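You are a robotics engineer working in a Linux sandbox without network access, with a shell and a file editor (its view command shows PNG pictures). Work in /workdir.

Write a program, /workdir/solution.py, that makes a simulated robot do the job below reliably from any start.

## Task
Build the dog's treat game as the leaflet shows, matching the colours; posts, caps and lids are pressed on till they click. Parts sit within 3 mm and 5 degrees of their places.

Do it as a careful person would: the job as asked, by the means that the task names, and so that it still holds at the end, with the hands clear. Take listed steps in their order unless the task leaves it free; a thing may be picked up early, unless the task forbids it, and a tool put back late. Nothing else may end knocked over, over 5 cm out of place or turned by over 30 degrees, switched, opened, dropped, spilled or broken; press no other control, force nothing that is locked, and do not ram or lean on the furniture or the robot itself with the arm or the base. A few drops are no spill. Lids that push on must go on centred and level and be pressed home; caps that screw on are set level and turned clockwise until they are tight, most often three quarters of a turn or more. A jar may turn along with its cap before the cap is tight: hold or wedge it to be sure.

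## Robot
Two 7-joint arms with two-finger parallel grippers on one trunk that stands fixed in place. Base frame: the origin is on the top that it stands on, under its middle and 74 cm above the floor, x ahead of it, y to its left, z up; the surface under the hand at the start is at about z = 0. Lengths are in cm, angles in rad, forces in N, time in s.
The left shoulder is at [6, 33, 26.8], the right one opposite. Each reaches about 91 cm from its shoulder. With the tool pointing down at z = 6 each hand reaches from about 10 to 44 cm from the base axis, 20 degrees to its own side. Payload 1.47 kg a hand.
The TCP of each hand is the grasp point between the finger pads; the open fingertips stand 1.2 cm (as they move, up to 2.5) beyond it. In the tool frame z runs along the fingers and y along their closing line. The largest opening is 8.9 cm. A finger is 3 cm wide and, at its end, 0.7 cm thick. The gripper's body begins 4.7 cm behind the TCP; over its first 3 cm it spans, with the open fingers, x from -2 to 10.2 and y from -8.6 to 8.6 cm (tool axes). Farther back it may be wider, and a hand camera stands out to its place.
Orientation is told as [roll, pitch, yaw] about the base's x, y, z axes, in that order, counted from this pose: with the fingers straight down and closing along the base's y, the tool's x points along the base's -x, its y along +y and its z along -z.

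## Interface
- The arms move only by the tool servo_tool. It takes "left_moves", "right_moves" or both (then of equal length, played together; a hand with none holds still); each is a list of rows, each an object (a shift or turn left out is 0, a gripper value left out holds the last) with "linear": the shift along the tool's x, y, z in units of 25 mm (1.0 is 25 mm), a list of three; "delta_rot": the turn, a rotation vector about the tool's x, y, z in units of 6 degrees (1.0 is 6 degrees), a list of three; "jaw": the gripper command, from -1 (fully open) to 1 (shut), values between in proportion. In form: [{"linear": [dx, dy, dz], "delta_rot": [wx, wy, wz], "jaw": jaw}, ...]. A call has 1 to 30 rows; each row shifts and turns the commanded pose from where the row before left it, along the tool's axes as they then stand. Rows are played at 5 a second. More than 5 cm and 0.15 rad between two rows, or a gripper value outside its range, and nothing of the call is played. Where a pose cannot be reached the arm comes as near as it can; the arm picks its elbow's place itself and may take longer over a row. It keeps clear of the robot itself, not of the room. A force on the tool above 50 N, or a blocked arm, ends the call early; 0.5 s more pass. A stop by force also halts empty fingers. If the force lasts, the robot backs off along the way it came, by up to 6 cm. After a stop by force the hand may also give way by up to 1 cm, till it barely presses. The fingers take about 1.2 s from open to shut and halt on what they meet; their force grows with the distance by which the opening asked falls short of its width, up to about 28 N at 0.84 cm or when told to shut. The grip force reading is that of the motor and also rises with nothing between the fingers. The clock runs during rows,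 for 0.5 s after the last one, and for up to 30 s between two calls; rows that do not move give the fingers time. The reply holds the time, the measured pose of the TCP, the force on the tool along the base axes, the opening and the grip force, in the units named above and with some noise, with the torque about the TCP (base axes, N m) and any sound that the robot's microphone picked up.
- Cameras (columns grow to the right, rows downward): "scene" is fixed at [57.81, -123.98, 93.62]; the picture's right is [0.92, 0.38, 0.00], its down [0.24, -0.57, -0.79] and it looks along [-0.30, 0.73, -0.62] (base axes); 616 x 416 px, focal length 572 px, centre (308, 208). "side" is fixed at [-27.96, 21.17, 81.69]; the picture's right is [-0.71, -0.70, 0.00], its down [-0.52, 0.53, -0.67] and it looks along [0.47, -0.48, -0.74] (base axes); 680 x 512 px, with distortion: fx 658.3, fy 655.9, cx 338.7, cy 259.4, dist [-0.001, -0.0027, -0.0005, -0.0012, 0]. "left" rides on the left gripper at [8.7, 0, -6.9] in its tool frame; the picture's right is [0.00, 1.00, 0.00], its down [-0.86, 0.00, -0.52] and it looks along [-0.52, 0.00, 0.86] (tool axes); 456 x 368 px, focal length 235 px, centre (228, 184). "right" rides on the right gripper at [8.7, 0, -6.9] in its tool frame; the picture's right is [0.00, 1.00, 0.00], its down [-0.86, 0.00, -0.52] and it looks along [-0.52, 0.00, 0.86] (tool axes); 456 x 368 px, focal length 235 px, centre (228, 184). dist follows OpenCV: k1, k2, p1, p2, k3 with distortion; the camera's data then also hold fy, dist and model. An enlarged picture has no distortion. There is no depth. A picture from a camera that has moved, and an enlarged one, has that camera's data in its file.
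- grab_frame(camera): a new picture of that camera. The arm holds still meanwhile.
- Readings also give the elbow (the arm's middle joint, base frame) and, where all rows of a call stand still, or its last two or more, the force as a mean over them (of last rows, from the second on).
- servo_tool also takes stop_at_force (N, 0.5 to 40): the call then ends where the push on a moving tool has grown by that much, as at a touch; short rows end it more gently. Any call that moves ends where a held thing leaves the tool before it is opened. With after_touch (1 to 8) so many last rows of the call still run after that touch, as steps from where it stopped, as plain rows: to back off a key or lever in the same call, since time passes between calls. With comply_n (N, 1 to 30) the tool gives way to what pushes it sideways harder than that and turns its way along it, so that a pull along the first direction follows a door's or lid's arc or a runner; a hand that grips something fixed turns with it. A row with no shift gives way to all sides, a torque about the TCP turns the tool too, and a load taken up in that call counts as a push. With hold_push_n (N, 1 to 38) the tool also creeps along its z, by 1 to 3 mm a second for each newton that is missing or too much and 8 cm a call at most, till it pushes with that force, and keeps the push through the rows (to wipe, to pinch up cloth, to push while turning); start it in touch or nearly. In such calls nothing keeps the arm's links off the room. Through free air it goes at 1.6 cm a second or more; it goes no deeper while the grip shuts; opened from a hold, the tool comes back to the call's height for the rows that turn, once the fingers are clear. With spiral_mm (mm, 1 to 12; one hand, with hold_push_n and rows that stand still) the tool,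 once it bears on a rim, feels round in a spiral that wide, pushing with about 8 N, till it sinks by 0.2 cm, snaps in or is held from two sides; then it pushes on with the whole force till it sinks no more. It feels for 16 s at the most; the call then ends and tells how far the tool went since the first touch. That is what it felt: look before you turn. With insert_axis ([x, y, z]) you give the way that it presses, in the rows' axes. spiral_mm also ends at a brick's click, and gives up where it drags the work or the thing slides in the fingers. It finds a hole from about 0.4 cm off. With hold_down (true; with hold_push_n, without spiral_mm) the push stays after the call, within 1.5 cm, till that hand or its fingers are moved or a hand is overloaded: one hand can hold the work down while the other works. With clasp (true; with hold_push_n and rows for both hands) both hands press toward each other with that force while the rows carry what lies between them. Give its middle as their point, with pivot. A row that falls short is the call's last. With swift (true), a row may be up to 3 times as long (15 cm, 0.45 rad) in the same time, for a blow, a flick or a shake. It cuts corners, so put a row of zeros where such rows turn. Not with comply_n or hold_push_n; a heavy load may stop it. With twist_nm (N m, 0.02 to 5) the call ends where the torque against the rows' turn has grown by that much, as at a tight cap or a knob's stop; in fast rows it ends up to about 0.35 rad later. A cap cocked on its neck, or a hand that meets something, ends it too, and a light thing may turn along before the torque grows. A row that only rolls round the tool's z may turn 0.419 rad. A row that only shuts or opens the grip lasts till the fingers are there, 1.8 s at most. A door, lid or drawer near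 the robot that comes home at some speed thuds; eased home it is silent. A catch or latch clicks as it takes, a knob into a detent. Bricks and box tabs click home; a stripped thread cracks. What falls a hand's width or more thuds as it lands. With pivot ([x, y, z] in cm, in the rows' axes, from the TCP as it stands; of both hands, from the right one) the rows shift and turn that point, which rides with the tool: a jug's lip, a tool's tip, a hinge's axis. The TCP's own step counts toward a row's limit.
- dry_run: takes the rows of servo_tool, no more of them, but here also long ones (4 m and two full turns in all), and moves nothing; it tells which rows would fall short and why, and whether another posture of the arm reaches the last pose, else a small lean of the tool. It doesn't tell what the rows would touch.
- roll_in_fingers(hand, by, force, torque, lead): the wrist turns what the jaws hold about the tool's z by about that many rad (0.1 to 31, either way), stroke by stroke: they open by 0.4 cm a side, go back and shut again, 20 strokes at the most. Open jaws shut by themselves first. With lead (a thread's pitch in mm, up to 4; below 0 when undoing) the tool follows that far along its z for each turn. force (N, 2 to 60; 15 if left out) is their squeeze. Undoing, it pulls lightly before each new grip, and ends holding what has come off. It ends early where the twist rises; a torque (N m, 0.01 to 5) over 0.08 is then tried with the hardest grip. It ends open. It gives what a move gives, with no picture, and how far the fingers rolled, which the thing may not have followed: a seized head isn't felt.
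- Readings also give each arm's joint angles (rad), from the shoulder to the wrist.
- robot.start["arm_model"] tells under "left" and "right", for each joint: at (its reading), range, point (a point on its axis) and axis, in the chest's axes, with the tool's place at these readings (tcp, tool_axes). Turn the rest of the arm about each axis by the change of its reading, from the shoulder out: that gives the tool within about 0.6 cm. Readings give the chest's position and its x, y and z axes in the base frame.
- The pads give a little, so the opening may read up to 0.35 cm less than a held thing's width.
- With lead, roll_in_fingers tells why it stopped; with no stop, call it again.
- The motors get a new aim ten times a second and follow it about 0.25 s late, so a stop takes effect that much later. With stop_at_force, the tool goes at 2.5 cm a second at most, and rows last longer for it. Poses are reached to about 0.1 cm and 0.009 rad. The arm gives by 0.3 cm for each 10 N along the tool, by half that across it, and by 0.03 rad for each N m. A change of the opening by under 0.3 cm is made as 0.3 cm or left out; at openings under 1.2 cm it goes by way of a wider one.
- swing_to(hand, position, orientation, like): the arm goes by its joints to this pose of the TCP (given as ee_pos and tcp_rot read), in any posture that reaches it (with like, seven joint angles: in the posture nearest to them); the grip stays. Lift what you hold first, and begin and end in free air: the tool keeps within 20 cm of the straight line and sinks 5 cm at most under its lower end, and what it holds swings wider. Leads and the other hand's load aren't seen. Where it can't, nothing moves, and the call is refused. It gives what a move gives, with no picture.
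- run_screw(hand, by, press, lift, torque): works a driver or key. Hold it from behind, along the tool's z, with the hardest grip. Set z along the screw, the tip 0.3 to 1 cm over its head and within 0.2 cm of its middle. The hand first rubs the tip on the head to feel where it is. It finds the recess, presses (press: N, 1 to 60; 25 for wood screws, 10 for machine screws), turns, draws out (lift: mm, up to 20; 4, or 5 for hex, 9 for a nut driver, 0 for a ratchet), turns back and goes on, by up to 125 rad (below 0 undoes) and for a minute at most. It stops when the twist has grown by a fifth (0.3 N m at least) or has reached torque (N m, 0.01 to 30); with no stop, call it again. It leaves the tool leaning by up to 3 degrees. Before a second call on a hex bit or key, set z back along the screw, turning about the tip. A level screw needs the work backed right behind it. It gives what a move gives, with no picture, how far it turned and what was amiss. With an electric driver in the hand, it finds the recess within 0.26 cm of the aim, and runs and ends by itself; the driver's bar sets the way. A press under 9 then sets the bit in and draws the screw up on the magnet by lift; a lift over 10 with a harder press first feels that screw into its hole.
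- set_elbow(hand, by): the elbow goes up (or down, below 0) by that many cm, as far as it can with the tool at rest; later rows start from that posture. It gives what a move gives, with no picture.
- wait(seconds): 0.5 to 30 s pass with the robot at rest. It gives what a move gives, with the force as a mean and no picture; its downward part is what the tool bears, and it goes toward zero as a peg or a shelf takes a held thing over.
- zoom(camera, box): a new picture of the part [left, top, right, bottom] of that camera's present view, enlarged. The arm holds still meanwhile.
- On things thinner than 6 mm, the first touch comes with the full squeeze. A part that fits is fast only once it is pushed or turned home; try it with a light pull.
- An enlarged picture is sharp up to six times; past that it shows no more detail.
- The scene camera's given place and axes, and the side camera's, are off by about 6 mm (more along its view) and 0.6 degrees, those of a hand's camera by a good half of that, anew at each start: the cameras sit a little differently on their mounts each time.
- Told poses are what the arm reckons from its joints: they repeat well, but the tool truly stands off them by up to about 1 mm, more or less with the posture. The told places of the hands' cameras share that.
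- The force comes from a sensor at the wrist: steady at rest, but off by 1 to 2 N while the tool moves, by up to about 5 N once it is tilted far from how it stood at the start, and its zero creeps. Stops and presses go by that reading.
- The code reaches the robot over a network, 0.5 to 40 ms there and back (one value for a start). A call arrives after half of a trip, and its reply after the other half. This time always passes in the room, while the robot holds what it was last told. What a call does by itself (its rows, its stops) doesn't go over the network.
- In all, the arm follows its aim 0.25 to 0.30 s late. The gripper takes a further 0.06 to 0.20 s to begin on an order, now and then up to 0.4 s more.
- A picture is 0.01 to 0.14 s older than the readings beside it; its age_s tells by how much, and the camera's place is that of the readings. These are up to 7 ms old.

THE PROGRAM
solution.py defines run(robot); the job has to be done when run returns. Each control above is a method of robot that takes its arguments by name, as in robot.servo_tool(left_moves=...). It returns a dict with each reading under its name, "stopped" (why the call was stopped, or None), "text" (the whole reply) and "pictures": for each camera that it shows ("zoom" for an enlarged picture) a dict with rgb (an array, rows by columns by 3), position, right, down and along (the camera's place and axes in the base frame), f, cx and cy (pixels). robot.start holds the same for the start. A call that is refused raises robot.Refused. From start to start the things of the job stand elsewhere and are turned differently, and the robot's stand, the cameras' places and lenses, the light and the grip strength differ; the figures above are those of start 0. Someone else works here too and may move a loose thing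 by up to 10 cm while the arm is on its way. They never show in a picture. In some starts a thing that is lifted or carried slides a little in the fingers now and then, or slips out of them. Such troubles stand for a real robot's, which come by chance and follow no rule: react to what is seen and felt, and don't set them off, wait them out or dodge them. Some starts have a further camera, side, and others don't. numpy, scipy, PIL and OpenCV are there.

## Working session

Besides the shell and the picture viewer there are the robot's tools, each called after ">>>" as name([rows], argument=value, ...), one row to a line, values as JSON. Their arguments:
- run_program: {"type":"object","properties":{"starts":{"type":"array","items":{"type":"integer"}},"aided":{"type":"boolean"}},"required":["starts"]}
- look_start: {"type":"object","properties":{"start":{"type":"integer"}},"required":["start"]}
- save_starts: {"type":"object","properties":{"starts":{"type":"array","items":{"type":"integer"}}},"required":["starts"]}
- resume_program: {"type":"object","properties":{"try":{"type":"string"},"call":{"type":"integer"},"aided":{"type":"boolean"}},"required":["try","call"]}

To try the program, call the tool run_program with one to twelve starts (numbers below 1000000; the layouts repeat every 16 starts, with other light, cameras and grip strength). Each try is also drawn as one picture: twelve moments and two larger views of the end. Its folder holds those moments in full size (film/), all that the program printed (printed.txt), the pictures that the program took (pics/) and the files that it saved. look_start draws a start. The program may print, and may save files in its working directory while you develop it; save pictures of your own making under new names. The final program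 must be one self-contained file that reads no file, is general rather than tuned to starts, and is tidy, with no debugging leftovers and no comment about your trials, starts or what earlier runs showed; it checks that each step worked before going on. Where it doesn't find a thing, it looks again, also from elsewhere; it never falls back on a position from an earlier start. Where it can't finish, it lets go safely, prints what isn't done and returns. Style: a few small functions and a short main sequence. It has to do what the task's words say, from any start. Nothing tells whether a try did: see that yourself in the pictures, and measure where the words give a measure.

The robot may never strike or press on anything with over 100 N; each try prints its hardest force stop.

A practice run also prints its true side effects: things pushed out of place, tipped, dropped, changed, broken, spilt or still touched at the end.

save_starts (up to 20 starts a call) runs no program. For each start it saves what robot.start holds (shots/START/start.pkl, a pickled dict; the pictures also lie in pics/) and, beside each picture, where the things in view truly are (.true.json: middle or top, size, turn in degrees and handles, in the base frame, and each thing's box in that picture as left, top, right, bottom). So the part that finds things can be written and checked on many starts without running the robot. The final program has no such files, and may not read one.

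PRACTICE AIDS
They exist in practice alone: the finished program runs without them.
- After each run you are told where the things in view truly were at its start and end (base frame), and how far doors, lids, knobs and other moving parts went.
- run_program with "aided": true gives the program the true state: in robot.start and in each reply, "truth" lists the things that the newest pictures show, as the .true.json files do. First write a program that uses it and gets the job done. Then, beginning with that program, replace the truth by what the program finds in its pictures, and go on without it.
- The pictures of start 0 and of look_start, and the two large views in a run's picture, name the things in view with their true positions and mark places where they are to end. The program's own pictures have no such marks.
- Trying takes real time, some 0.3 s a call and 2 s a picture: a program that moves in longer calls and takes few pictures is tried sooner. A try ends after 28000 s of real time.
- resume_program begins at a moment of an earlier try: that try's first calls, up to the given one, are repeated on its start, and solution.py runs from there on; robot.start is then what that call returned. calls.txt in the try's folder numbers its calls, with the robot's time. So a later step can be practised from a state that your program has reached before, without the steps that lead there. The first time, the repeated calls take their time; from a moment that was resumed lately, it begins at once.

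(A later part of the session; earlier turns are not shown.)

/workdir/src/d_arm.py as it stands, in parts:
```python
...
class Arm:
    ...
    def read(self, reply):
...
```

```bash
cd /workdir && cat src/c_vision.py
```

```text
# ---------------------------------------------------------------- seeing

# Typical values of log(red / green) and log(blue / green).
COLOURS = {
    'grey': [(0, 0), (-0.07, 0.04), (0.04, -0.08), (-0.06, 0.2)],
    'table': [(-0.16, 0.09), (-0.24, 0.17)],
    'wood': [(0.14, -0.24), (0.21, -0.38), (0.28, -0.5)],
    'red': [(0.55, 0.02), (0.95, -0.1)],
    'orange': [(0.38, -0.33), (0.46, -0.62), (0.56, -0.95)],
    'yellow': [(0.11, -0.6), (0.16, -1.05)],
    'green': [(-0.45, -0.28), (-0.8, -0.52)],
    'blue': [(-0.29, 0.38), (-0.58, 0.54)],
}


def camera_pose(picture):
    axes = np.array([picture['right'], picture['down'], picture['along']]).T
    return pose(picture['position'], Rotation.from_matrix(axes).as_rotvec())


def sample(image, uv):
    uv = np.float32(uv)
    flat = uv.reshape(-1, uv.shape[-2], 2)
    values = [cv2.remap(image, flat[i:i + 30000], None, cv2.INTER_LINEAR) for i in range(0, len(flat), 30000)]
    return np.concatenate(values).reshape(uv.shape[:-1] + image.shape[2:])


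class View:
    """A picture with its camera, and each pixel's colour by name."""

    def __init__(self, picture, arm=None):
        self.arm, self.told = arm, camera_pose(picture)
        self.f, self.centre = picture['f'], np.array([picture['cx'], picture['cy']]) - 0.5
        self.rgb = cv2.GaussianBlur(np.float32(picture['rgb']), (0, 0), 0.7)
        self.size = np.array(self.rgb.shape[1::-1])
        log = np.log(self.rgb + 6)
        a, b = log[..., 0] - log[..., 1], log[..., 2] - log[..., 1]
        nearest = np.argmin([np.min([np.hypot(a - p, b - q) for p, q in typical], 0)
                             for typical in COLOURS.values()], 0)
        self.maps = {name: np.float32(nearest == i) for i, name in enumerate(COLOURS)}
        self.maps['pale'] = np.log(self.rgb.min(2) + 10) / 0.3
        fingers = [moved(arm.pose, box(*ranges)) for ranges in finger_boxes(arm.gap + 0.2)] if arm else []
        self.fingers = [faces_of(corners) for corners in fingers]
        self.clear = np.ones(self.size[::-1], np.float32)   # 0 where the fingers hide the scene
        for corners in fingers:
            cv2.fillConvexPoly(self.clear, self.polygon(corners), 0)

    def camera(self):
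        return self.told @ self.arm.mount_error if self.arm else self.told

    def project(self, points):
        q = moved(inv(self.camera()), points)
        return q[..., :2] / np.maximum(q[..., 2:], 0.5) * self.f + self.centre

    def shows(self, uv, margin=3):
        return ((uv > margin) & (uv < self.size - 1 - margin)).all(-1)

    def sees(self, thing):
        """The share of the thing that is in the picture and not behind the fingers."""
        return sample(self.clear, self.project(moved(thing.pose, thing.corners))).mean()

    def scale(self, point):
        """Pixels for each cm at that point."""
        return self.f / norm(point - self.told[:3, 3])

    def polygon(self, points):
        return cv2.convexHull(np.int32(np.clip(self.project(points), -3e4, 3e4).round()))

    def paint(self, things):
        """For each pixel the number of the colour that these things should give it."""
        image, eye = np.zeros(self.size[::-1], np.uint8), self.told[:3, 3]
        for thing in sorted(things, key=lambda thing: (thing.name != 'board', -norm(thing.centre() - eye))):
            for piece in thing.pieces if thing.name != 'tube' else []:
                number = 0 if piece.hole else list(COLOURS).index(piece.colour)
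                cv2.fillConvexPoly(image, self.polygon(moved(thing.pose, piece.corners)), number)
        return image

    def outline(self, thing, others):
        """Yields each piece's colour, the points of its outline that should show, and their outward normals."""
        painted = self.paint([thing, *others])
        solids = self.fingers + [other.hull() for other in others if norm(other.centre() - thing.centre()) < 30]
        for piece in thing.pieces:
            uv = self.project(moved(thing.pose, piece.corners))
            order = cv2.convexHull(np.float32(uv), returnPoints=False)[:, 0]
            uv, corners = uv[order], piece.corners[np.r_[order, order[0]]]
            length = np.r_[0, np.cumsum(norm(np.diff(corners, axis=0), axis=1))]
            along = np.arange(0.1, length[-1], max(0.2, length[-1] / 150))
            points = np.column_stack([np.interp(along, length, c) for c in corners.T])
            way = (np.roll(uv, -1, 0) - uv)[np.searchsorted(length, along) - 1]
            normals = way[:, ::-1] * (1, -1) / (norm(way, axis=1)[:, None] + 1e-9) * (-1 if piece.hole else 1)
            placed = moved(thing.pose, points)
            uv = self.project(placed)
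            keep = self.shows(uv, 5)
            for faces in solids:
                keep &= ~hides(faces, self.camera()[:3, 3], placed)
            if piece.colour != 'pale':
                beside = np.int32((uv + 3 * normals)[keep].round())
                keep[keep] = painted[beside[:, 1], beside[:, 0]] != list(COLOURS).index(piece.colour)
            if keep.any():
                yield piece.colour, points[keep], normals[keep]

    def edges(self, uv, normals, colour, reach):
        """Where that colour ends along each normal, within reach pixels, and whether it does."""
        steps = np.arange(-reach - 3, reach + 3.1, 0.5)
        rays = uv[:, None] + normals[:, None] * steps[:, None]
        values = sample(self.maps[colour], rays)
        drop = np.clip(values[:, :-6] - values[:, 6:], 0, None)
        best = np.argmax(np.minimum(drop, 1) * (1 - 0.5 * (steps[3:-3] / (reach + 2)) ** 2) + 0.01 * drop, 1)
        found = drop[np.arange(len(uv)), best] > (0.2 if colour == 'pale' else 0.45)
        rgb = sample(self.rgb, rays)
        contrast, at = norm(rgb[:, 2:] - rgb[:, :-2], axis=2) ** 3, steps[3:-3][best]
        for _ in range(2):
            weights = contrast * (abs(steps[1:-1] - at[:, None]) <= 1.6) + 1e-9
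            at = weights @ steps[1:-1] / weights.sum(1)
        return uv + normals * at[:, None], found & self.shows(uv + normals * at[:, None])

    def evidence(self, colour, known):
        """For each pixel: 1 where it speaks for a further thing of that colour, -1 where against."""
        maps = self.maps
        if colour == 'pale':
            size = int(self.f / 14) | 1
            level, table = (cv2.blur(m, (2 * size, 2 * size)) for m in (maps['table'] * maps['pale'], maps['table']))
            thin = cv2.morphologyEx(maps['pale'], cv2.MORPH_TOPHAT, np.ones((size, size)))
            paler = cv2.dilate(np.minimum(thin, maps['pale'] - level / (table + 1e-6)), np.ones((3, 3)))
            return np.clip(paler * 2 - 0.5, -0.5, 1) * np.clip(table * 4 - 0.6, 0, 1) * self.clear
        votes = 1.2 * maps[colour] - 0.2 - 0.8 * (maps['table'] + (colour != 'wood') * maps['wood'])
        taken = np.uint8(self.paint(known) == list(COLOURS).index(colour))
        return votes * (cv2.dilate(taken, np.ones((5, 5))) == 0) * self.clear


# How far a thing may be off its expected pose: shifts along x, y and z, and turns about them.
ON_TABLE = (1, 1, 0.05, 0.003, 0.003, 0.3)
ROUGHLY = (1, 1, 0.3, 0.05, 0.05, 0.3)
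IN_HAND = (0.5, 0.1, 0.3, 0.01, 0.1, 0.02)


def fit(thing, views, others, spread, reach=0.6, axes=np.eye(4), riders=(), camera_spread=()):
    """Moves the thing till its outline lies on the edges seen; returns the share of it that does.

    The riders move along and count as a part of it. With camera_spread the error in the mounting
    of the views' camera is found too.
    """
    frame, spread = pose(thing.centre(), turn_of(axes)), np.r_[spread, camera_spread]
    start, x, share = inv(frame) @ thing.pose, np.zeros(len(spread)), 0.

    def misses(x):
        thing.pose = frame @ pose(x[:3], x[3:6]) @ start
        if camera_spread:
            views[0].arm.mount_error = pose(x[6:9], x[9:])
        return np.concatenate([((view.project(moved(member.pose, points)) - edges) * normals).sum(1)
                               for view, member, points, normals, edges in seen]) / scales

    def residuals(x):
        miss, soft = misses(x), np.maximum(reach / 5, 0.4 / scales)
        tamed = np.sign(miss) * soft * np.sqrt(np.log1p((miss / soft) ** 2))
        return np.r_[tamed / np.maximum(0.015, 0.3 / scales) * np.sqrt(30 / len(miss)), x / spread]

    for reach in (reach, reach / 2, 0.2, 0.1):
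        seen, scales, wanted = [], [], 0
        for view, member in product(views, (thing, *riders)):
            scale = view.scale(member.centre())
            rest = [other for other in (thing, *others) if other is not member]
            for colour, points, normals in view.outline(member, rest):
                uv = view.project(moved(member.pose, points))
                edges, found = view.edges(uv, normals, colour, max(2, round(reach * scale)))
                seen.append((view, member, points[found], normals[found], edges[found]))
                scales += [scale] * found.sum()
                wanted += len(points)
        if len(scales) < 12:
            return 0.
        scales = np.array(scales)
        x = least_squares(residuals, x, x_scale=spread, max_nfev=25, ftol=1e-4).x
        share = np.sum(abs(misses(x)) < np.maximum(0.06, 1.2 / scales)) / wanted
    return share


def probes(thing):
    """Groups of points on the thing: the colour that should show, the points, and how to sum them up."""
    if thing.name == 'tube':
        return [('pale', lathe((2.07, 10), n=14), np.mean), ('pale', lathe((1.5, 0.5), n=8), np.mean),
                ('pale', box((-3.8, -2.9, -2.4, 2.4, 2.9, 3.8), [0], [6.5]), np.mean)]
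    groups = []
    for piece in thing.pieces:
        middle = piece.corners.mean(0)
        corners = piece.corners[::max(1, len(piece.corners) // 12)] - middle
        if piece.colour == thing.colour:
            points = np.vstack([middle + corners * size for size in (0.85, 0.55, 0.2)])
            groups += [(piece.colour, points, np.mean)] * (3 if thing.name == 'board' else 1)
        elif not piece.hole:
            groups.append((piece.colour, middle + lathe((1.2, 0), (1.9, 0), (2.6, 0), n=8), np.max))
    return groups


def search(thing, views, others, around, radius, rest=np.eye(4)):
    """The likeliest pose of the thing lying like rest on the table, and its score (1 at best)."""
    groups = probes(thing)
    votes = [{colour: view.evidence(colour, others) for colour in {group[0] for group in groups}} for view in views]
    line = np.arange(-radius, radius, 1.2 if thing.name == 'board' else 0.5)
    places = box(line + around[0], line + around[1], [0])
    for other in others:
        if other.name == thing.name == 'tube':
            places = places[norm((places - other.centre())[:, :2], axis=1) > 3.5]

    def scores(places, T, groups):
        total, weight = 0., 0.6
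        for view, vote in zip(views, votes):
            for colour, points, sum_up in groups:
                uv = view.project(places[:, None] + moved(T, points))
                total += sum_up(sample(vote[colour], uv), 1) / len(groups)
                weight += sample(view.clear, uv).mean(1) / len(groups)
        return total / weight

    colour, points, _ = groups[0]
    if thing.name != 'tube':
        points = points.mean(0) + (points - points.mean(0))[::3] * 0.5
    places = places[np.argsort(-scores(places, rest, [(colour, points, np.mean)]))[:300]]
    symmetry = thing.kind.symmetry if rest[2, 2] > 0.9 else 1
    turns = [turn(z=yaw) @ rest for yaw in np.arange(0, 2 * np.pi / symmetry, np.pi / 18)] if symmetry else [rest]
    table = np.array([scores(places, T, groups) for T in turns])
    i, j = np.unravel_index(np.argmax(table), table.shape)
    return pose(places[j]) @ turns[i], table[i, j]


def fit_best(thing, starts, *arguments, **options):
    """Fits the thing from each of these poses and keeps the best."""
    results = []
    for thing.pose in starts:
        results.append((fit(thing, *arguments, **options), thing.pose))
    share, thing.pose = max(results, key=lambda result: result[0])
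    return share


def find_slot(post, view):
    """Turns the post's frame so that its x runs along the slot, which looks unlike the prongs' ends."""
    def shade(xs, ys):
        return sample(view.rgb, view.project(moved(post.pose, box(xs, ys, [post.height]))))

    outer, inner = (-1.2, -0.9, 0.9, 1.2), (-0.2, 0, 0.2)
    prongs = np.median(shade(outer, outer), 0)
    along, across = (norm(shade(*cells) - prongs, axis=1).mean() for cells in ((outer, inner), (inner, outer)))
    log('slot', round(along), round(across))  #D
    if across > along:
        post.pose = post.pose @ turn(z=np.pi / 2)
```

```bash
cd /workdir && cat src/d_arm.py src/e_bench.py
```

```text
# ---------------------------------------------------------------- the arms

class Trouble(Exception):
    """A step did not work; it may be tried again after a new look."""


def rows_along(poses, step, bend):
    """Rows of servo_tool that lead through the poses, in whole mm and half degrees as the arm takes them."""
    rows, now = [], poses[0]
    for a, b in zip(poses, poses[1:]):
        change = inv(a) @ b
        n = int(max(norm(change[:3, 3]) / step, norm(turn_of(change)) / bend)) + 1
        for share in np.arange(1, n + 1) / n:
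            rest = inv(now) @ a @ pose(change[:3, 3] * share, turn_of(change) * share)
            way, degrees = (rest[:3, 3] * 10).round() / 10, (np.degrees(turn_of(rest)) * 2).round() / 2
            rows.append({'linear': (way / 2.5).tolist(), 'delta_rot': (degrees / 6).tolist()})
            now = now @ pose(way, np.radians(degrees))
    return rows


class Arm:
    REACH = 63.5    # from the shoulder to the wrist

    def __init__(self, robot, side):
        self.robot, self.side = robot, side
        self.sign = 1 if side == 'left' else -1
        self.shoulder = np.array([6., 33. * self.sign, 0.])
        self.mount_error, self.calibrated, self.parked, self.clicks = np.eye(4), False, False, 0
        self.read(robot.start)

    def read(self, reply):
        def reading(name):
            return np.array(reply[f'{self.side}_{name}'])
        self.pose = pose(reading('ee_pos'), Rotation.from_euler('xyz', reading('tcp_rot')).as_rotvec()) @ turn(y=np.pi)
        self.gap, self.joints = float(reading('finger_gap')), reading('joint angles')
        self.clicks += 'snap' in reply['text']
        log_reply(self, reply)  #D
        return reply['stopped']

    def play(self, rows, **options):
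        """Plays the rows; returns why they were cut short, if they were."""
        self.parked = False
        for i in range(0, len(rows), 30):
            stopped = self.read(self.robot.servo_tool(**{self.side + '_moves': rows[i:i + 30]}, **options))
            if stopped:
                return stopped

    def move(self, *poses, step=3.5, bend=0.13, **options):
        return self.play(rows_along([self.pose, *poses], step, bend), **options)

    def go(self, *poses, **options):
        """Moves through free air, and makes sure of arriving."""
        stopped = self.move(*poses, **options)
        if stopped or norm((self.pose - poses[-1])[:3, 3]) > 0.8:
            raise Trouble(stopped or f'the {self.side} hand fell short of its aim')

    def grip(self, gap):
        self.play([{'jaw': float(np.clip(1 - 2 * gap / 8.9, -1, 1))}])

    def look(self):
        self.read(self.robot.wait(seconds=0.6))
        return View(self.robot.grab_frame(camera=self.side)['pictures'][self.side], self)

    def zoom(self, view, points, margin=0.8):
        """An enlarged picture of these points; view is the camera's present one."""
        uv = np.clip(view.project(points), 0, view.size)
        span = np.ptp(uv, axis=0) + 2 * margin * view.scale(points.mean(0))
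        size = view.size * np.clip((span / view.size).max(), 0.2, 1)
        corner = np.clip((uv.min(0) + uv.max(0) - size) / 2, 0, view.size - size)
        reply = self.robot.zoom(camera=self.side, box=[int(v) for v in (*corner, *(corner + size))])
        return View(reply['pictures']['zoom'], self)

    def polar(self, T):
        """Radius, azimuth and height about the shoulder; the wrist's twist; the fingers' lean."""
        x, y, z = T[:3, 3] - self.shoulder
        azimuth = np.arctan2(y, x)
        R = turn(z=-azimuth) @ T @ turn(x=np.pi)
        axis = np.cross((0, 0, 1), R[:3, 2])
        lean = axis * np.arccos(np.clip(R[2, 2], -1, 1)) / max(norm(axis), 1e-9)
        return np.r_[np.hypot(x, y), azimuth, z, turn_of(turn(*-lean) @ R)[2], lean[:2]]

    def from_polar(self, radius, azimuth, z, twist=0., lean_x=0., lean_y=0.):
        return (pose(self.shoulder, (0, 0, azimuth)) @ pose((radius, 0, z), (lean_x, lean_y, 0))
                @ turn(z=twist) @ turn(x=np.pi))

    def wrist(self, T):
        """How far out and how far up from the shoulder the wrist stands for this pose of the tool."""
        x, y, z = moved(T, (0, 0, -24.7)) - self.shoulder
        return np.hypot(x, y) - 7.6, z - 26.8

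    def headroom(self, T):
        """How far the hand can rise from this pose."""
        out, up = self.wrist(T)
        return np.sqrt(max(self.REACH ** 2 - out ** 2, 0)) - up

    def strain(self, T):
        """A cost for poses that twist the wrist, stretch the arm, or fold it till the elbow must swing aside."""
        (out, up), twist = self.wrist(T), self.polar(T)[3]
        swing = np.interp(np.hypot(out, up), (10.3, 12, 15), (0.6, 0.35, 0))
        if out < 7 or np.hypot(out, up) < 10.3 or abs(twist) + swing > 2.75 or self.headroom(T) < 15:
            return np.inf
        return 0.2 * twist ** 2 + 10 * swing + max(0, out - 48) / 10

    def arc(self, start, goal, height):
        """Poses that lead up to height, or as near as the arm can, round the shoulder and down to goal."""
        a, b = self.polar(start), self.polar(goal)
        if start is self.pose:
            wound = self.sign * self.joints[6]
            a[3] = wound + wrap(a[3] - wound)
        a[2], b[2] = max(a[2], height), max(b[2], height)
        poses = [self.from_polar(*v) for v in np.linspace(a, b, 9)]
        return [shift(z=min(0, self.headroom(T))) @ T for T in poses] + [goal]

    def travel(self, goal, height=32.):
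        self.go(*self.arc(self.pose, goal, height))

    def reaches(self, poses):
        rows = rows_along([self.pose, *poses], step=100, bend=3)
        try:
            return 'every row is in reach' in self.robot.dry_run(**{self.side + '_moves': rows})['text']
        except self.robot.Refused:
            return False

    def raise_elbow(self):
        self.read(self.robot.set_elbow(hand=self.side, by=30))

    def park(self, away_from):
        spots = [self.from_polar(28, azimuth * self.sign, 45) for azimuth in (0.25, 0.7, 1.2)]
        self.travel(next((T for T in spots if norm((T[:3, 3] - away_from)[:2]) > 36), spots[-1]), height=42)
        self.parked = True


# ---------------------------------------------------------------- what stands where

class Bench:
    """The arms, the kit as last seen, and the pictures that show which space is free."""

    def __init__(self, robot):
        self.robot = robot
        self.arms = [Arm(robot, side) for side in ('left', 'right')]
        self.board, self.parts = Thing('board', 'wood'), parts_in_order()
        self.overviews = []

    def others(self, thing):
        return [other for other in (self.board, *self.parts) if other is not thing and other.pose is not None]

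    def seat(self, part):
        return self.board.pose @ part.place

    def use(self, arm):
        for other in self.arms:
            if other is not arm and not other.parked:
                other.park(self.board.centre())
        return arm

    def nearest_arm(self, point):
        return self.use(min(self.arms, key=lambda arm: abs(norm(point - arm.shoulder) - 36) + 8 * arm.parked))

    def overview(self, point, aside=0., height=36.):
        """A picture of that spot from high above, a little from the side if asked."""
        arm = self.nearest_arm(point)
        radius, azimuth = arm.polar(pose(point))[:2]
        arm.travel(arm.from_polar(np.clip(radius - 10, 24, 60), azimuth + aside, height, 0, 0, -0.45), height)
        return arm.look()

    def fit_board(self, views, spread=ON_TABLE, **options):
        """Finds the board anew near where it was, with the posts and caps that are fast on it."""
        board = self.board
        board.pose = before = pose((*board.pose[:2, 3], 0), (0, 0, heading_of(board.pose[:, 0])))
        riders = [part for part in self.parts if part.clicked and part.name != 'lid']
        share = fit(board, views, self.others(board), spread, riders=riders, **options)
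        log_fit(self, board, views, share)  #D
        if share < 0.55:
            board.pose = before
        return share >= 0.55

    def calibrate(self, arm):
        """Finds how the hand's camera sits on its mount, from pictures of the board."""
        arm.grip(0)
        views = []
        for x, twist in ((-8, -1.5), (8, -1.5), (0, 0), (8, 1.5), (-8, 1.5)):
            spot = self.board.pose @ shift(x, 2, BOARD_TOP)
            arm.travel(arm.from_polar(*arm.polar(spot)[:2], 21, twist), 21 if views else 32)
            views.append(arm.look())
            views.append(arm.zoom(views[-1], moved(spot, square(5, 0))))
        if not self.fit_board(views, spread=(1, 1, 0.01, 0.001, 0.001, 0.1), reach=1.2,
                              camera_spread=(0.4, 0.4, 0.4, 0.01, 0.01, 0.01)):
            arm.mount_error = np.eye(4)
            raise Trouble('the board is not where it was')
        arm.calibrated = True
        log('mount', arm.mount_error[:3, 3], np.degrees(turn_of(arm.mount_error)))  #D

    def find(self, part, views, around, radius):
        """Looks for a loose part in these pictures; it keeps its old pose if it is not there."""
        before, others = part.pose, self.others(part)
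        start, score = search(part, views, others, around, radius)
        yaws = (0, 0.5, -0.5) if part.name == 'post' else (0,)
        views = [view for view in views if view.arm.calibrated] or views
        share = fit_best(part, [start @ turn(z=yaw) for yaw in yaws], views, others, ON_TABLE) if score > 0.2 else 0
        log('find', part, score, share, start[:2, 3])  #D
        if share < 0.35:
            part.pose = before
        return share >= 0.35

    def crowding(self, T, gap, part):
        """A cost for how near the hand comes to other things, and to space that was not seen to be free."""
        points = moved(T, hand_points(gap))
        cost = np.inf if points[:, 2].min() < 0.1 else 0.
        for other in self.others(part):
            near = points[norm(points - other.centre(), axis=1) < norm(other.corners - other.middle, axis=1).max() + 3]
            if len(near):
                room = outside(other.hull(), near).max(1).min()
                cost += 2 * max(0, 1.5 - room) ** 2 + 30 * (room < 0.2)
        points = points[(points[:, 2] > 4) & (points[:, 2] < 27)][::3]
        if len(points):
            cost += 20 * np.mean(sum(sample(view.free, view.project(points)) for view in self.overviews) < 0.5)
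        return cost


def find_board(bench):
    """Looks out from both hands and from the fixed cameras, turning further till the board shows."""
    robot, board, views = bench.robot, bench.board, []
    for arm in bench.arms:
        arm.move(shift(z=np.clip(34 - arm.pose[2, 3], 0, max(0, arm.headroom(arm.pose)))) @ arm.pose)
        arm.grip(0)
    for azimuth in (0, 0.6, -0.4):
        for arm in bench.arms:
            arm.travel(arm.from_polar(33, azimuth * arm.sign, 45, 0, 0, -0.54), 42)
            arm.raise_elbow()
            views.append(arm.look())
        views += [View(robot.grab_frame(camera=name)['pictures'][name])
                  for name in ('scene', 'side') if name in robot.start['pictures']]
        board.pose, score = search(board, views, [], (35, 0), 75)
        log('board', score)  #D
        if score > 0.35:
            return views
    raise Trouble('the board was not found')


def survey(bench):
    """Finds the board and the parts round it."""
    views = find_board(bench)
    for spot in ((28, -4, 0), (-28, -4, 0), (0, 0, 0)):
        views.append(bench.overview(moved(bench.board.pose, spot)))
    if not bench.fit_board(views[-1:], spread=ROUGHLY, reach=2):
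        raise Trouble('the board was not made out')
    bench.calibrate(views[-1].arm)
    for part in bench.parts:
        bench.find(part, [view for view in views if view.arm], bench.board.centre(), 60)
    for view in views:
        table = cv2.morphologyEx(view.maps['table'], cv2.MORPH_OPEN, np.ones((5, 5)))
        view.free = np.maximum(table, cv2.dilate(np.float32(view.paint(bench.others(None)) > 0), np.ones((7, 7))))
    bench.overviews = views
```

```bash
cd /workdir && cat src/f_steps.py dev/debug.py dev/build.py dev/sub.py dev/lib.py dev/util.py dev/t4.py
```

```text
# ---------------------------------------------------------------- planning

@dataclass
class Plan:
    arm: Arm
    grasp: np.ndarray       # the tool's pose at the part
    release: np.ndarray     # the tool's pose at the part's new place


def open_gap(part):
    return part.kind.width + 2


def grasps(part):
    """Yields poses of the tool that take the part, each with a cost."""
    kind = part.kind
    point = moved(part.pose, (0, 0, kind.grip))
    if part.name == 'tube':
        yaws = [half + off for half in (0, np.pi) for off in (0, 0.3, -0.3)]
    else:
        yaws = np.arange(0, 2 * np.pi, np.pi / (2 if kind.symmetry else 6))
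    for yaw, tilt in product(yaws, (0, 0.15, -0.15, 0.3, -0.3, 0.45, -0.45, 0.6, 0.75)):
        tips = pose(point, (0, 0, heading_of(part.pose[:, 0]) + yaw)) @ shift(1.3 * np.sin(tilt), 0, 1.4 * abs(np.sin(tilt)))
        yield (tips @ hand_pose((0, 0, 0), 0, tilt) @ shift(z=-tip_depth(kind.width)),
               10 * abs(tilt) + 4 * abs(np.sin(2 * yaw)) * (part.name == 'tube'))


def alike(part, T):
    """The poses in which the part would look the same as at T."""
    n = part.kind.symmetry or 12
    return [T @ turn(z=2 * np.pi * i / n) for i in range(n)]


def plan_move(bench, part, targets):
    """Chooses the arm and the grasp that bring the part to one of these poses with the most room."""
    costs = {}

    def cost(arm, T, gap):
        strain, key = arm.strain(T), T.round(2).tobytes()
        if strain < np.inf and key not in costs:
            costs[key] = bench.crowding(T, gap, part)
        return strain + costs.get(key, 0)

    options = []
    for arm, (grasp, awkward) in product(bench.arms, grasps(part)):
        first = awkward + cost(arm, grasp, open_gap(part)) + 3 * arm.parked
        for target in targets if first < np.inf else []:
            release = target @ inv(part.pose) @ grasp
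            options.append((first + cost(arm, release, part.kind.width + 1), Plan(arm, grasp, release)))
    for total, plan in sorted(options, key=lambda option: option[0])[:40]:
        arm = plan.arm
        if total < np.inf and bench.use(arm).reaches([
                *arm.arc(arm.pose, before(plan.grasp), 32), plan.grasp,
                *arm.arc(plan.grasp, plan.release, carry_height(part))]):
            log('plan', part, arm.side, total, arm.polar(plan.grasp), arm.polar(plan.release))  #D
            return plan
        log('no reach', arm.side, total, arm.polar(plan.grasp), arm.polar(plan.release))  #D
    raise Trouble('no hand can bring it there')


def before(grasp):
    return grasp @ shift(z=-9)


def carry_height(part):
    return max(32, part.kind.grip + 24)


# ---------------------------------------------------------------- the steps

def look_round(bench, part):
    """Looks for the part from above: where it was, then round the board."""
    spots = [] if part.pose is None else [part.centre()] * 2
    spots += list(moved(bench.board.pose, lathe((30, 0), n=8)))
    views = []
    for i, spot in enumerate(spots):
        views.append(bench.overview(spot * (1, 1, 0), aside=0.25 * (i % 2)))
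        if bench.find(part, views[-2:], spot, 35):
            return
    part.pose = None
    raise Trouble('it was not found')


def aim(bench, part, targets):
    """Brings an open hand over the part and returns a plan that rests on a close look at it."""
    for _ in range(4):
        plan = plan_move(bench, part, targets)
        arm, expected = plan.arm, part.pose
        if not arm.calibrated:
            bench.calibrate(arm)
        arm.grip(open_gap(part))
        arm.travel(before(plan.grasp))
        view = arm.look()
        if not bench.find(part, [view], part.centre(), 13):
            look_round(bench, part)
            continue
        for other in bench.others(part)[1:]:
            if not other.base and view.sees(other) > 0.8:
                bench.find(other, [view], other.centre(), 12)
        close = arm.zoom(view, moved(part.pose, part.corners))
        share = fit(part, [close], bench.others(part), ON_TABLE, reach=0.4)
        if part.name == 'post':
            find_slot(part, close)
        log_fit(bench, part, [close], share)  #D
        plan = plan_move(bench, part, targets)
        change = inv(arm.pose) @ before(plan.grasp)
        if share > 0.4 and plan.arm is arm and norm(change[:3, 3]) < 2.5 and norm(turn_of(change)) < 0.4:
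            return plan
    raise Trouble('it was not made out')


def pick(part, plan):
    """Takes the part; returns its pose in the tool's frame."""
    arm = plan.arm
    arm.go(before(plan.grasp))
    arm.go(plan.grasp @ shift(z=-4), stop_at_force=6)
    arm.go(plan.grasp, step=0.5, stop_at_force=5)
    arm.grip(0)
    if abs(arm.gap - part.kind.width) > 0.4:
        raise Trouble(f'the fingers closed to {arm.gap:.1f} cm')
    held = inv(arm.pose) @ part.pose
    return shift(y=-moved(held, (0, 0, part.kind.grip + 1))[1]) @ held


def mate_of(bench, part):
    """The post that a cap goes on, or the tube that a lid goes on."""
    name = {'cap': 'post', 'lid': 'tube'}.get(part.name)
    return next((other for other in bench.parts if other.name == name and other.place[0, 3] == part.place[0, 3]), None)


def sight(bench, arm, part, held):
    """From above its place, measures how the part lies in the hand and where exactly it has to go."""
    view, mate = arm.look(), mate_of(bench, part)
    part.pose = arm.pose @ held
    close = arm.zoom(view, moved(part.pose, part.corners))
    share = fit(part, [close], bench.others(part), IN_HAND, axes=arm.pose)
    if part.name == 'post':
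        find_slot(part, close)
    log_fit(bench, part, [close], share, inv(arm.pose) @ part.pose, held)  #D
    if share < 0.4:
        raise Trouble('it was not made out in the hand')
    below = arm.zoom(view, moved(bench.seat(part), square(3, part.kind.depth)))
    if not bench.fit_board([view, below], spread=(1, 1, 0.1, 0.003, 0.003, 0.1)):
        raise Trouble('the board is not where it was')
    if part.name == 'post':
        fit(bench.board, [below], bench.others(bench.board), (0.2, 0.2, 0.01, 0.001, 0.001, 0.001), 0.2)
        log_fit(bench, bench.board, [below], 0.)  #D
    seat = bench.seat(part)
    if mate:
        share = fit(mate, [below], bench.others(mate), (0.3, 0.3, 0.03, 0.02, 0.003, 0.01), 0.4, seat)
        log_fit(bench, mate, [below], share, inv(bench.seat(mate)) @ mate.pose)  #D
        if share > 0.4:
            seat[:2, 3] = moved(mate.pose, (0, 0, mate.height))[:2]
    return inv(arm.pose) @ part.pose, seat


def insert(arm, part, held, seat, attempt):
    """Dips one edge of the leaning part in, draws it against the wall, rights it and lowers it."""
    kind = part.kind
    if kind.symmetry:
        seat = max(alike(part, seat), key=lambda T: np.trace(T.T[:3, :3] @ (arm.pose @ held)[:3, :3]))
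    else:
        held = held @ turn(z=heading_of((inv(arm.pose @ held) @ seat)[:, 0]))
    ways = [(1, 0, 0), (-1, 0, 0)] if part.name == 'lid' else list(square(0.5 ** 0.5, 0))
    inward = 1 if arm.wrist(seat @ inv(held))[0] > 35 else -1
    way = np.array(sorted(ways, key=lambda way: inward * norm(moved(seat, way) - arm.shoulder))[attempt % 2])
    edge, lean = shift(*way * abs(kind.edge)), 0.11 * bool(kind.edge)
    mouth = seat @ shift(z=kind.depth) @ edge

    def at(lean, aside, height):
        return (mouth @ shift(*way * aside * np.sign(kind.edge)) @ shift(z=height)
                @ turn(*np.cross((0, 0, 1), way) * lean) @ inv(held @ edge))

    def height():
        return (inv(mouth) @ arm.pose @ held @ edge)[2, 3]

    def where(what):  #D
        T = inv(mouth) @ arm.pose @ held @ edge  #D
        log(what, way, T[:3, 3] * 10, np.degrees(turn_of(T)))  #D
    arm.go(at(0, 0, height()), at(0, 0, 4), at(lean, -0.22, 2), step=2)
    arm.go(at(lean, -0.22, 0.5), step=0.5)
    where('over')  #D
    if kind.edge:
        arm.move(at(lean, -0.22, -0.45), step=0.1, stop_at_force=3)
        where('dipped')  #D
        dip = height()
        arm.move(at(lean, 0.18, dip), at(0, 0.18, dip), step=0.1, bend=0.02, stop_at_force=10)
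        where('righted')  #D
    arm.move(at(0, 0, min(height(), 0.5) - 0.1), at(0, 0, -kind.depth - 0.4), step=0.2,
             stop_at_force=15 if kind.press_gap else 4)
    where('lowered')  #D
    return height() < -0.5 * kind.depth


def let_go(arm, part):
    arm.grip(part.kind.width + 1.2)
    arm.go(shift(z=8) @ arm.pose, step=2)


def put_in(bench, part):
    """Brings the part from where it stands to its place in the game."""
    plan = aim(bench, part, alike(part, bench.seat(part)))
    arm, clicks = plan.arm, plan.arm.clicks
    held = pick(part, plan)
    back = plan.release[:3, 2] / plan.release[2, 2] if part.kind.press_gap else np.array([0, 0, 1])
    above = shift(*back * part.kind.hover) @ shift(z=part.kind.depth) @ plan.release
    arm.go(shift(z=3) @ arm.pose, step=1)
    arm.travel(above, carry_height(part))
    for attempt in range(4):
        held, seat = sight(bench, arm, part, held)
        if insert(arm, part, held, seat, attempt):
            part.base, part.clicked = bench.board, arm.clicks > clicks
            part.pose = arm.pose @ held
            let_go(arm, part)
            return arm
        arm.go(shift(z=above[2, 3] - arm.pose[2, 3]) @ arm.pose, above, step=2)
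    raise Trouble('it did not go in')


def press_home(bench, arm, part):
    """Presses on the part with the fingertips, harder each time, till it clicks."""
    gap, clicks = part.kind.press_gap, arm.clicks
    top = np.r_[moved(part.pose, (0, 0, part.height))[:2], part.kind.seat + part.height]
    row = heading_of(bench.board.pose[:, 0])
    quarter = np.pi / 2 * round(wrap(heading_of(arm.pose[:, 0]) - row) / (np.pi / 2))
    home = hand_pose(top + (0, 0, tip_depth(gap)), row + quarter)
    arm.grip(gap)
    arm.go(shift(z=2) @ home, step=2)
    for force in (22, 32, 40):
        arm.move(shift(z=-1.8) @ home, step=0.2, stop_at_force=force)
        log('pressed', force, arm.pose[2, 3] - home[2, 3], arm.clicks - clicks)  #D
        if arm.clicks > clicks:
            part.clicked = True
            break
    arm.go(shift(z=6) @ home, step=2)


def check(bench, arm, part):
    view = arm.look()
    part.pose = min(alike(part, bench.seat(part)), key=lambda T: norm(T - part.pose))
    close = arm.zoom(view, moved(part.pose, part.corners))
    bench.fit_board([view])
    share = fit(part, [close], bench.others(part), (0.5, 0.5, 0.3, 0.05, 0.05, 0.1))
    log_fit(bench, part, [close], share, inv(bench.seat(part)) @ part.pose)  #D
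    part.pose = min(alike(part, bench.seat(part)), key=lambda T: norm(T - part.pose))


def run(robot):
    bench = Bench(robot)
    survey(bench)
    for part in bench.parts:
        log('=====', part)  #D
        try:
            if part.pose is None:
                look_round(bench, part)
            arm = put_in(bench, part)
            if part.kind.press_gap and not part.clicked:
                press_home(bench, arm, part)
            check(bench, arm, part)
            arm.go(shift(z=max(0, 26 - arm.pose[2, 3])) @ arm.pose)
            arm.raise_elbow()
        except Trouble as trouble:
            print(f'{part}: {trouble}')
            return
    for arm in bench.arms:
        arm.park(bench.board.centre())


# ---- debugging
np.set_printoptions(precision=2,suppress=True,linewidth=200)
_L={'n':0,'t':0,'truth':[],'pic':0}
def log(*a):
    with open('log.txt','a') as f: f.write(' '.join(f'{x:.2f}' if isinstance(x,(float,np.floating)) else str(x) for x in a)+'\n')
def log_reply(arm,r):
    _L['t']=r['time_s']
    extra=[l for l in r['text'].split('\n') if not l.startswith(('left','right','chest','time_s')) and l.strip()]
    h=arm.side
    with open('moves.txt','a') as f: f.write(f"t={r['time_s']} {h} p={r[h+'_ee_pos']} F={r[h+'_force']} gap={r[h+'_finger_gap']} q={r[h+'_joint angles']} el={r[h+'_elbow']} {(r['stopped'] or '')[:200]} {extra}\n")
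    if (r['stopped'] and 'as much as was asked' not in r['stopped']) or any('heard' in e for e in extra): log('   !',f"t={r['time_s']}",(r['stopped'] or '')[:110],[e[:80] for e in extra if 'heard' in e])
def log_fit(bench,thing,views,share,*Ts):
    _L['pic']+=1
    log(f"fit#{_L['pic']} t={_L['t']}",thing,share,thing.centre(),np.degrees(heading_of(thing.pose[:,0])),*[f"{T[:3,3]}{np.degrees(turn_of(T if T[2,2]>0 else turn(x=np.pi)@T))}" for T in Ts])
    v=views[-1]; im=np.clip(v.rgb,0,255).astype(np.uint8)[...,::-1].copy()
    for c,P,n in v.outline(thing,bench.others(thing)):
        for u in v.project(moved(thing.pose,P)): cv2.circle(im,tuple(int(k) for k in np.round(u)),1,(255,0,255),-1)
    cv2.imwrite(f"fit{_L['pic']:03d}.jpg",im)
import sys,glob
s=''.join(open(f).read() for f in sorted(glob.glob('/workdir/src/*.py')))
if 'final' in sys.argv: s=''.join(l for l in s.splitlines(True) if not l.rstrip().endswith('#D'))
else: s+=open('/workdir/dev/debug.py').read()
for f in sys.argv[1:]:
    if f.endswith('.py'): s+='\n\n'+open(f).read()
open('/workdir/solution.py','w').write(s); compile(s,'solution.py','exec'); print(len(s.splitlines()),'lines')
def sub(f,*pairs):
    f='/workdir/src/'+f
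    s=open(f).read()
    for a,b in pairs:
        assert s.count(a)==1,(f,a,s.count(a))
        s=s.replace(a,b)
    open(f,'w').write(s)
def between(f,a,b,new):
    f='/workdir/src/'+f
    s=open(f).read(); i=s.index(a); j=s.index(b,i) if b else len(s)
    open(f,'w').write(s[:i]+new+s[j:])
import sys,os,glob,json,time
sys.path.insert(0,'/workdir/dev')
from util import load, truth
exec(''.join(open(f).read() for f in sorted(glob.glob('/workdir/src/*.py'))))
np.set_printoptions(precision=2,suppress=True,linewidth=160)
def yaw_of(T): return np.degrees(np.arctan2(T[1,0],T[0,0]))
def draw(view,things,sc=2,others=()):
    im=cv2.resize(np.clip(view.rgb,0,255).astype(np.uint8)[...,::-1],None,fx=sc,fy=sc,interpolation=cv2.INTER_CUBIC).copy()
    things=[t for t in things if t.pose is not None]
    for t in things:
        for c,P,n in view.outline(t,[o for o in [*things,*others] if o is not t]):
            for u in view.project(moved(t.pose,P)): cv2.circle(im,tuple(np.round((u+0.5)*sc-0.5).astype(int)),1 if sc>1.5 else 0,(255,0,255),-1)
    return im
def tile(ims,cols,out='dev/a.png'):
    H=max(i.shape[0] for i in ims);W=max(i.shape[1] for i in ims)
    M=np.zeros(((len(ims)+cols-1)//cols*H,cols*W,3),np.uint8)
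    for k,i in enumerate(ims): M[k//cols*H:k//cols*H+i.shape[0],k%cols*W:k%cols*W+i.shape[1]]=i
    cv2.imwrite(out,M)
import json, glob, pickle, cv2, numpy as np
def load(path):
    path=path.replace('.png','')
    d=json.load(open(path+'.json'))
    p={k:(np.array(v) if isinstance(v,list) else v) for k,v in d.items()}
    p['rgb']=cv2.imread(path+'.png')[...,::-1].copy()
    return p
def truth(s):
    th={}
    for f in glob.glob(f'shots/{s}/pics/*.true.json'):
        for t in json.load(open(f))['things']:
            th[(t['name'],tuple(t['centre']))]=t
    return list(th.values())
def proj(pic,X):
    d=np.array(X,float)-pic['position']
    return np.stack([pic['cx']+pic['f']*(d@pic['right'])/(d@pic['along']),pic['cy']+pic['f']*(d@pic['down'])/(d@pic['along'])],-1)
def ray(pic,u,v):
    return pic['along']+pic['right']*(u-pic['cx'])/pic['f']+pic['down']*(v-pic['cy'])/pic['f']
def back(pic,u,v,z=0):
    r=ray(pic,u,v); return pic['position']+r*(z-pic['position'][2])/r[2]
exec(open('/workdir/dev/lib.py').read())
def log(*a):
    global last; last=a
class R:
    class Refused(Exception): pass
Arm.read=lambda s,r:None; Arm.reaches=lambda s,p:True; Arm.arc=lambda *a:[]; Arm.park=lambda s,c:setattr(s,'parked',True)
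R.start=None
class Free:
    free=np.ones((3,3),np.float32)
    def project(s,p): return np.ones((len(p),2))
for s in map(int,sys.argv[1:]):
    t0=time.time(); b=Bench(R); b.overviews=[Free()]; b.arms[0].parked=True
    for a in b.arms: a.pose=np.eye(4)
    tr=truth(s)
    def P(q): return pose([*q['centre'][:2],0],(0,0,np.radians(q['yaw'])))
    b.board.pose=P([t for t in tr if 'board' in t['name']][0])
    for p in b.parts:
        q=[t for t in tr if t['name'].replace('post cap','cap').replace('treat ','')==str(p)][0]; tr.remove(q); p.pose=P(q)
    out=[]
    for p in b.parts:
        try:
            pl=plan_move(b,p,alike(p,b.seat(p))); pl.arm.parked=False
            if last[3]>2.5 or pl.arm.side=='left': out.append(f"{p.name}{p.colour[0]}/{pl.arm.side[0]}:{last[3]:.0f}(t{np.arccos(-pl.grasp[2,2]):.2f},w{last[5][3]:.1f})")
        except Trouble as t: out.append(f'{p}:FAIL')
        p.base=b.board; p.pose=b.seat(p)
    print(s,*out,f'{time.time()-t0:.0f}s')
```

```bash
cd /workdir && ls runs | tail -30; ls runs/014_start14 | head -50; cat runs/014_start14/log.txt | tail -40; cat runs/014_start14/printed.txt
```

```text
007_start16
008_start0
009_start0
010_start1
010_start10
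010_start11
010_start12
010_start2
010_start3
010_start4
010_start5
010_start6
010_start7
010_start8
010_start9
011_start1
011_start4
012_start1
012_start4
013_start1
014_start0
014_start10
014_start14
014_start2
014_start3
014_start5
014_start6
014_start7
014_start8
014_start9
calls.txt
film
film.png
fit001.jpg
fit002.jpg
fit003.jpg
fit004.jpg
fit005.jpg
fit006.jpg
fit007.jpg
fit008.jpg
fit009.jpg
fit010.jpg
fit011.jpg
fit012.jpg
fit013.jpg
fit014.jpg
fit015.jpg
fit016.jpg
fit017.jpg
fit018.jpg
fit019.jpg
fit020.jpg
fit021.jpg
fit022.jpg
fit023.jpg
fit024.jpg
fit025.jpg
fit026.jpg
fit027.jpg
fit028.jpg
fit029.jpg
fit030.jpg
fit031.jpg
fit032.jpg
log.txt
moves.txt
pics
printed.txt
solution.py
fit#19 t=208.1 board 0.00 [ 24.08 -26.6    1.51] -91.58
over [-0.71 -0.71  0.  ] [2.39 1.41 4.66] [ 4.42 -4.66 -0.2 ]
dipped [-0.71 -0.71  0.  ] [ 1.46  0.99 -3.73] [ 4.42 -4.55 -0.25]
righted [-0.71 -0.71  0.  ] [-0.64 -1.38 -3.96] [-0.08 -0.35  0.29]
lowered [-0.71 -0.71  0.  ] [ -0.38  -0.85 -17.81] [ 0.15  0.05 -0.29]
   ! t=230.8 stopped in row 16 (right hand): the force on the tool changed by as much as was asked; the commanded pose now  ['heard: snap']
pressed 22 0.09 1
fit#20 t=233.1 board 0.92 [ 24.09 -26.58   1.49] -91.61
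fit#21 t=233.1 blue post 0.88 [ 27.9  -36.32   6.82] 88.05 [ 0.04  0.19 -0.07][ -0.17  -1.69 179.65]
===== tube
plan tube right 0.24 [30.68 -1.31 10.14 -0.17 -0.    0.  ] [24.86  0.46 14.22  1.08 -0.    0.  ]
find tube 0.41 0.74 [ 14.01 -62.62]
find tube 0.25 0.69 [ 16.64 -48.49]
find green cup 0.62 0.90 [ 39.16 -44.32]
find green cup 0.62 0.98 [ 33.43 -66.23]
fit#22 t=243.3 tube 0.69 [ 14.12 -62.58   5.02] 95.29
plan tube right 0.24 [30.68 -1.3  10.15 -0.18 -0.    0.  ] [24.85  0.46 14.22  1.08  0.   -0.  ]
fit#23 t=262.0 tube 0.77 [ 28.17 -21.77  19.15] -96.14 [ 0.06 -0.01 10.25][  0.11  -0.16 175.18] [-0.03 -0.02 10.19][  0.52  -0.24 179.89]
fit#24 t=262.0 board 0.91 [ 24.07 -26.61   1.51] -91.61
over [-0.71  0.71  0.  ] [0.22 0.51 5.48] [ 0.02  0.15 -0.01]
lowered [-0.71  0.71  0.  ] [ -0.42   0.11 -26.32] [0.03 0.04 0.11]
fit#25 t=273.2 board 0.86 [ 24.08 -26.62   1.5 ] -91.58
fit#26 t=273.2 tube 0.76 [ 28.16 -22.     9.07] -91.92 [ 0.15 -0.05 -0.03][-0.18 -0.94 -0.34]
===== tube
plan tube right 1.75 [18.91 -0.96 10.13 -0.05 -0.    0.  ] [21.97  0.07 14.24  1.48  0.   -0.  ]
find tube 0.43 0.79 [ 16.83 -48.5 ]
fit#27 t=284.6 tube 0.70 [ 16.79 -48.55   4.99] 122.26
plan tube right 1.74 [18.93 -0.96 10.12 -0.04 -0.    0.  ] [21.98  0.07 14.24  1.48  0.   -0.  ]
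fit#28 t=302.6 tube 0.76 [ 27.88 -31.46  19.1 ] -91.27 [ 0.06 -0.07 10.19][  -0.02    0.59 -179.65] [ 0.01 -0.05 10.22][  -0.15    0.49 -179.72]
fit#29 t=302.6 board 0.87 [ 24.09 -26.6    1.5 ] -91.62
over [-0.71  0.71  0.  ] [-0.23  0.19  5.02] [ 0.04  0.23 -0.11]
lowered [-0.71  0.71  0.  ] [ -0.48   0.38 -25.88] [ 0.04  0.17 -0.11]
fit#30 t=313.8 board 0.92 [ 24.12 -26.58   1.49] -91.62
fit#31 t=313.8 tube 0.76 [ 28.01 -31.49   9.14] -91.77 [-0.02  0.01  0.04][-0.13  0.21 -0.15]
===== red cap
plan red cap right 0.86 [46.68  1.23  2.77 -0.07 -0.    0.  ] [27.47  0.62 14.34  0.92 -0.   -0.  ]
find red cap 0.62 1.00 [21.54 11.01]
fit#32 t=324.6 red cap 1.00 [21.49 11.02  0.99] 66.66
plan red cap right 0.86 [46.66  1.23  2.64 -0.07 -0.    0.  ] [27.46  0.62 14.34  0.92 -0.   -0.  ]
   ! t=335.9 stopped in row 11 (right hand): the held thing left the tool; the commanded pose is now the measured one ['heard: thud']
red cap: stopped in row 11 (right hand): the held thing left the tool; the commanded pose is now the measured one
```

View /workdir/start0/pics/000_side.png

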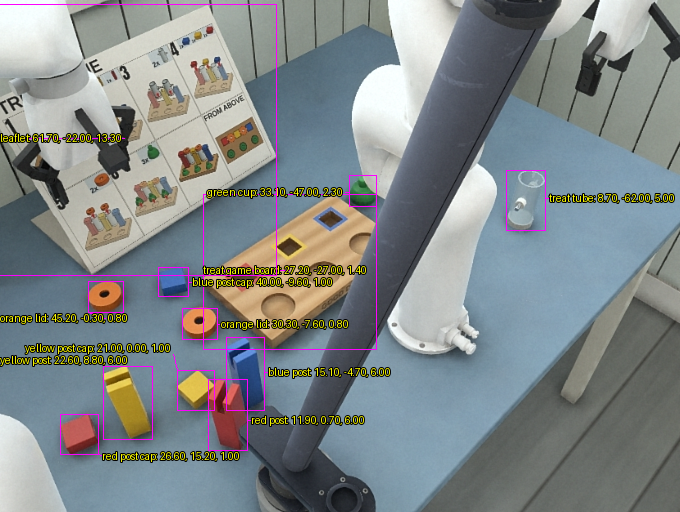

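```bash
cd /workdir && for s in 14 6 10; do tail -3 runs/014_start$s/calls.txt | cut -c1-200; tail -2 runs/014_start$s/moves.txt | cut -c1-330; done
cat > dev/x1.py <<'E'
def run(robot):
    arm=Arm(robot,'right')
    r=robot.wait(seconds=3)
    arm.read(r)
    r=robot.grab_frame(camera='right')
    for t in r.get('truth',[]):
        print(t)
    robot.grab_frame(camera='scene')
E
python3 dev/build.py dev/x1.py
```

```text
218 332.0 s servo_tool
219 333.4 s servo_tool
220 335.9 s servo_tool
t=333.4 right p=[21.59, 11.03, 5.69] F=[-0.5, 0.5, 0.0] gap=3.79 q=[0.759, 0.302, 0.469, 2.244, -0.222, 0.639, 0.229] el=[13.89, -22.2, 53.41]  []
t=335.9 right p=[23.93, 7.54, 32.01] F=[-0.2, 0.3, 0.3] gap=0.0 q=[0.646, -0.145, 0.469, 1.918, 0.07, 1.349, -0.113] el=[4.91, -30.9, 56.5] stopped in row 11 (right hand): the held thing left the tool; the commanded pose is now the measured one ['heard: thud', 'stopped in row 11 (right hand): the held thing left the tool; the co
424 653.4 s servo_tool
425 660.0 s servo_tool
426 662.9 s servo_tool
t=660.0 right p=[33.64, -35.44, 31.93] F=[-0.1, -0.3, -0.1] gap=1.87 q=[0.26, -0.726, -0.237, 2.375, -0.161, 1.477, -1.555] el=[-8.79, -38.22, 52.1]  []
t=662.9 right p=[27.46, -28.52, 21.79] F=[0.1, 0.3, 0.2] gap=0.0 q=[0.546, -0.984, -0.269, 2.782, -0.232, 1.333, -2.108] el=[-11.68, -45.39, 47.3] stopped in row 13 (right hand): the held thing left the tool; the commanded pose is now the measured one ['heard: thud', 'stopped in row 13 (right hand): the held thing left the tool;
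165 254.8 s servo_tool
166 255.9 s servo_tool
167 256.6 s servo_tool
t=255.9 right p=[21.69, -64.36, 13.22] F=[0.6, 0.3, 0.2] gap=4.4 q=[-0.527, -0.307, -0.581, 2.606, -0.239, 0.805, 1.141] el=[0.5, -33.11, 56.1]  []
t=256.6 right p=[21.66, -64.28, 14.79] F=[0.3, 0.3, 0.0] gap=1.05 q=[-0.536, -0.347, -0.564, 2.585, -0.248, 0.864, 1.15] el=[-0.4, -32.5, 55.89] stopped in row 1 (right hand): the held thing left the tool; the commanded pose is now the measured one ['stopped in row 1 (right hand): the held thing left the tool; the commanded pose
1007 lines
```

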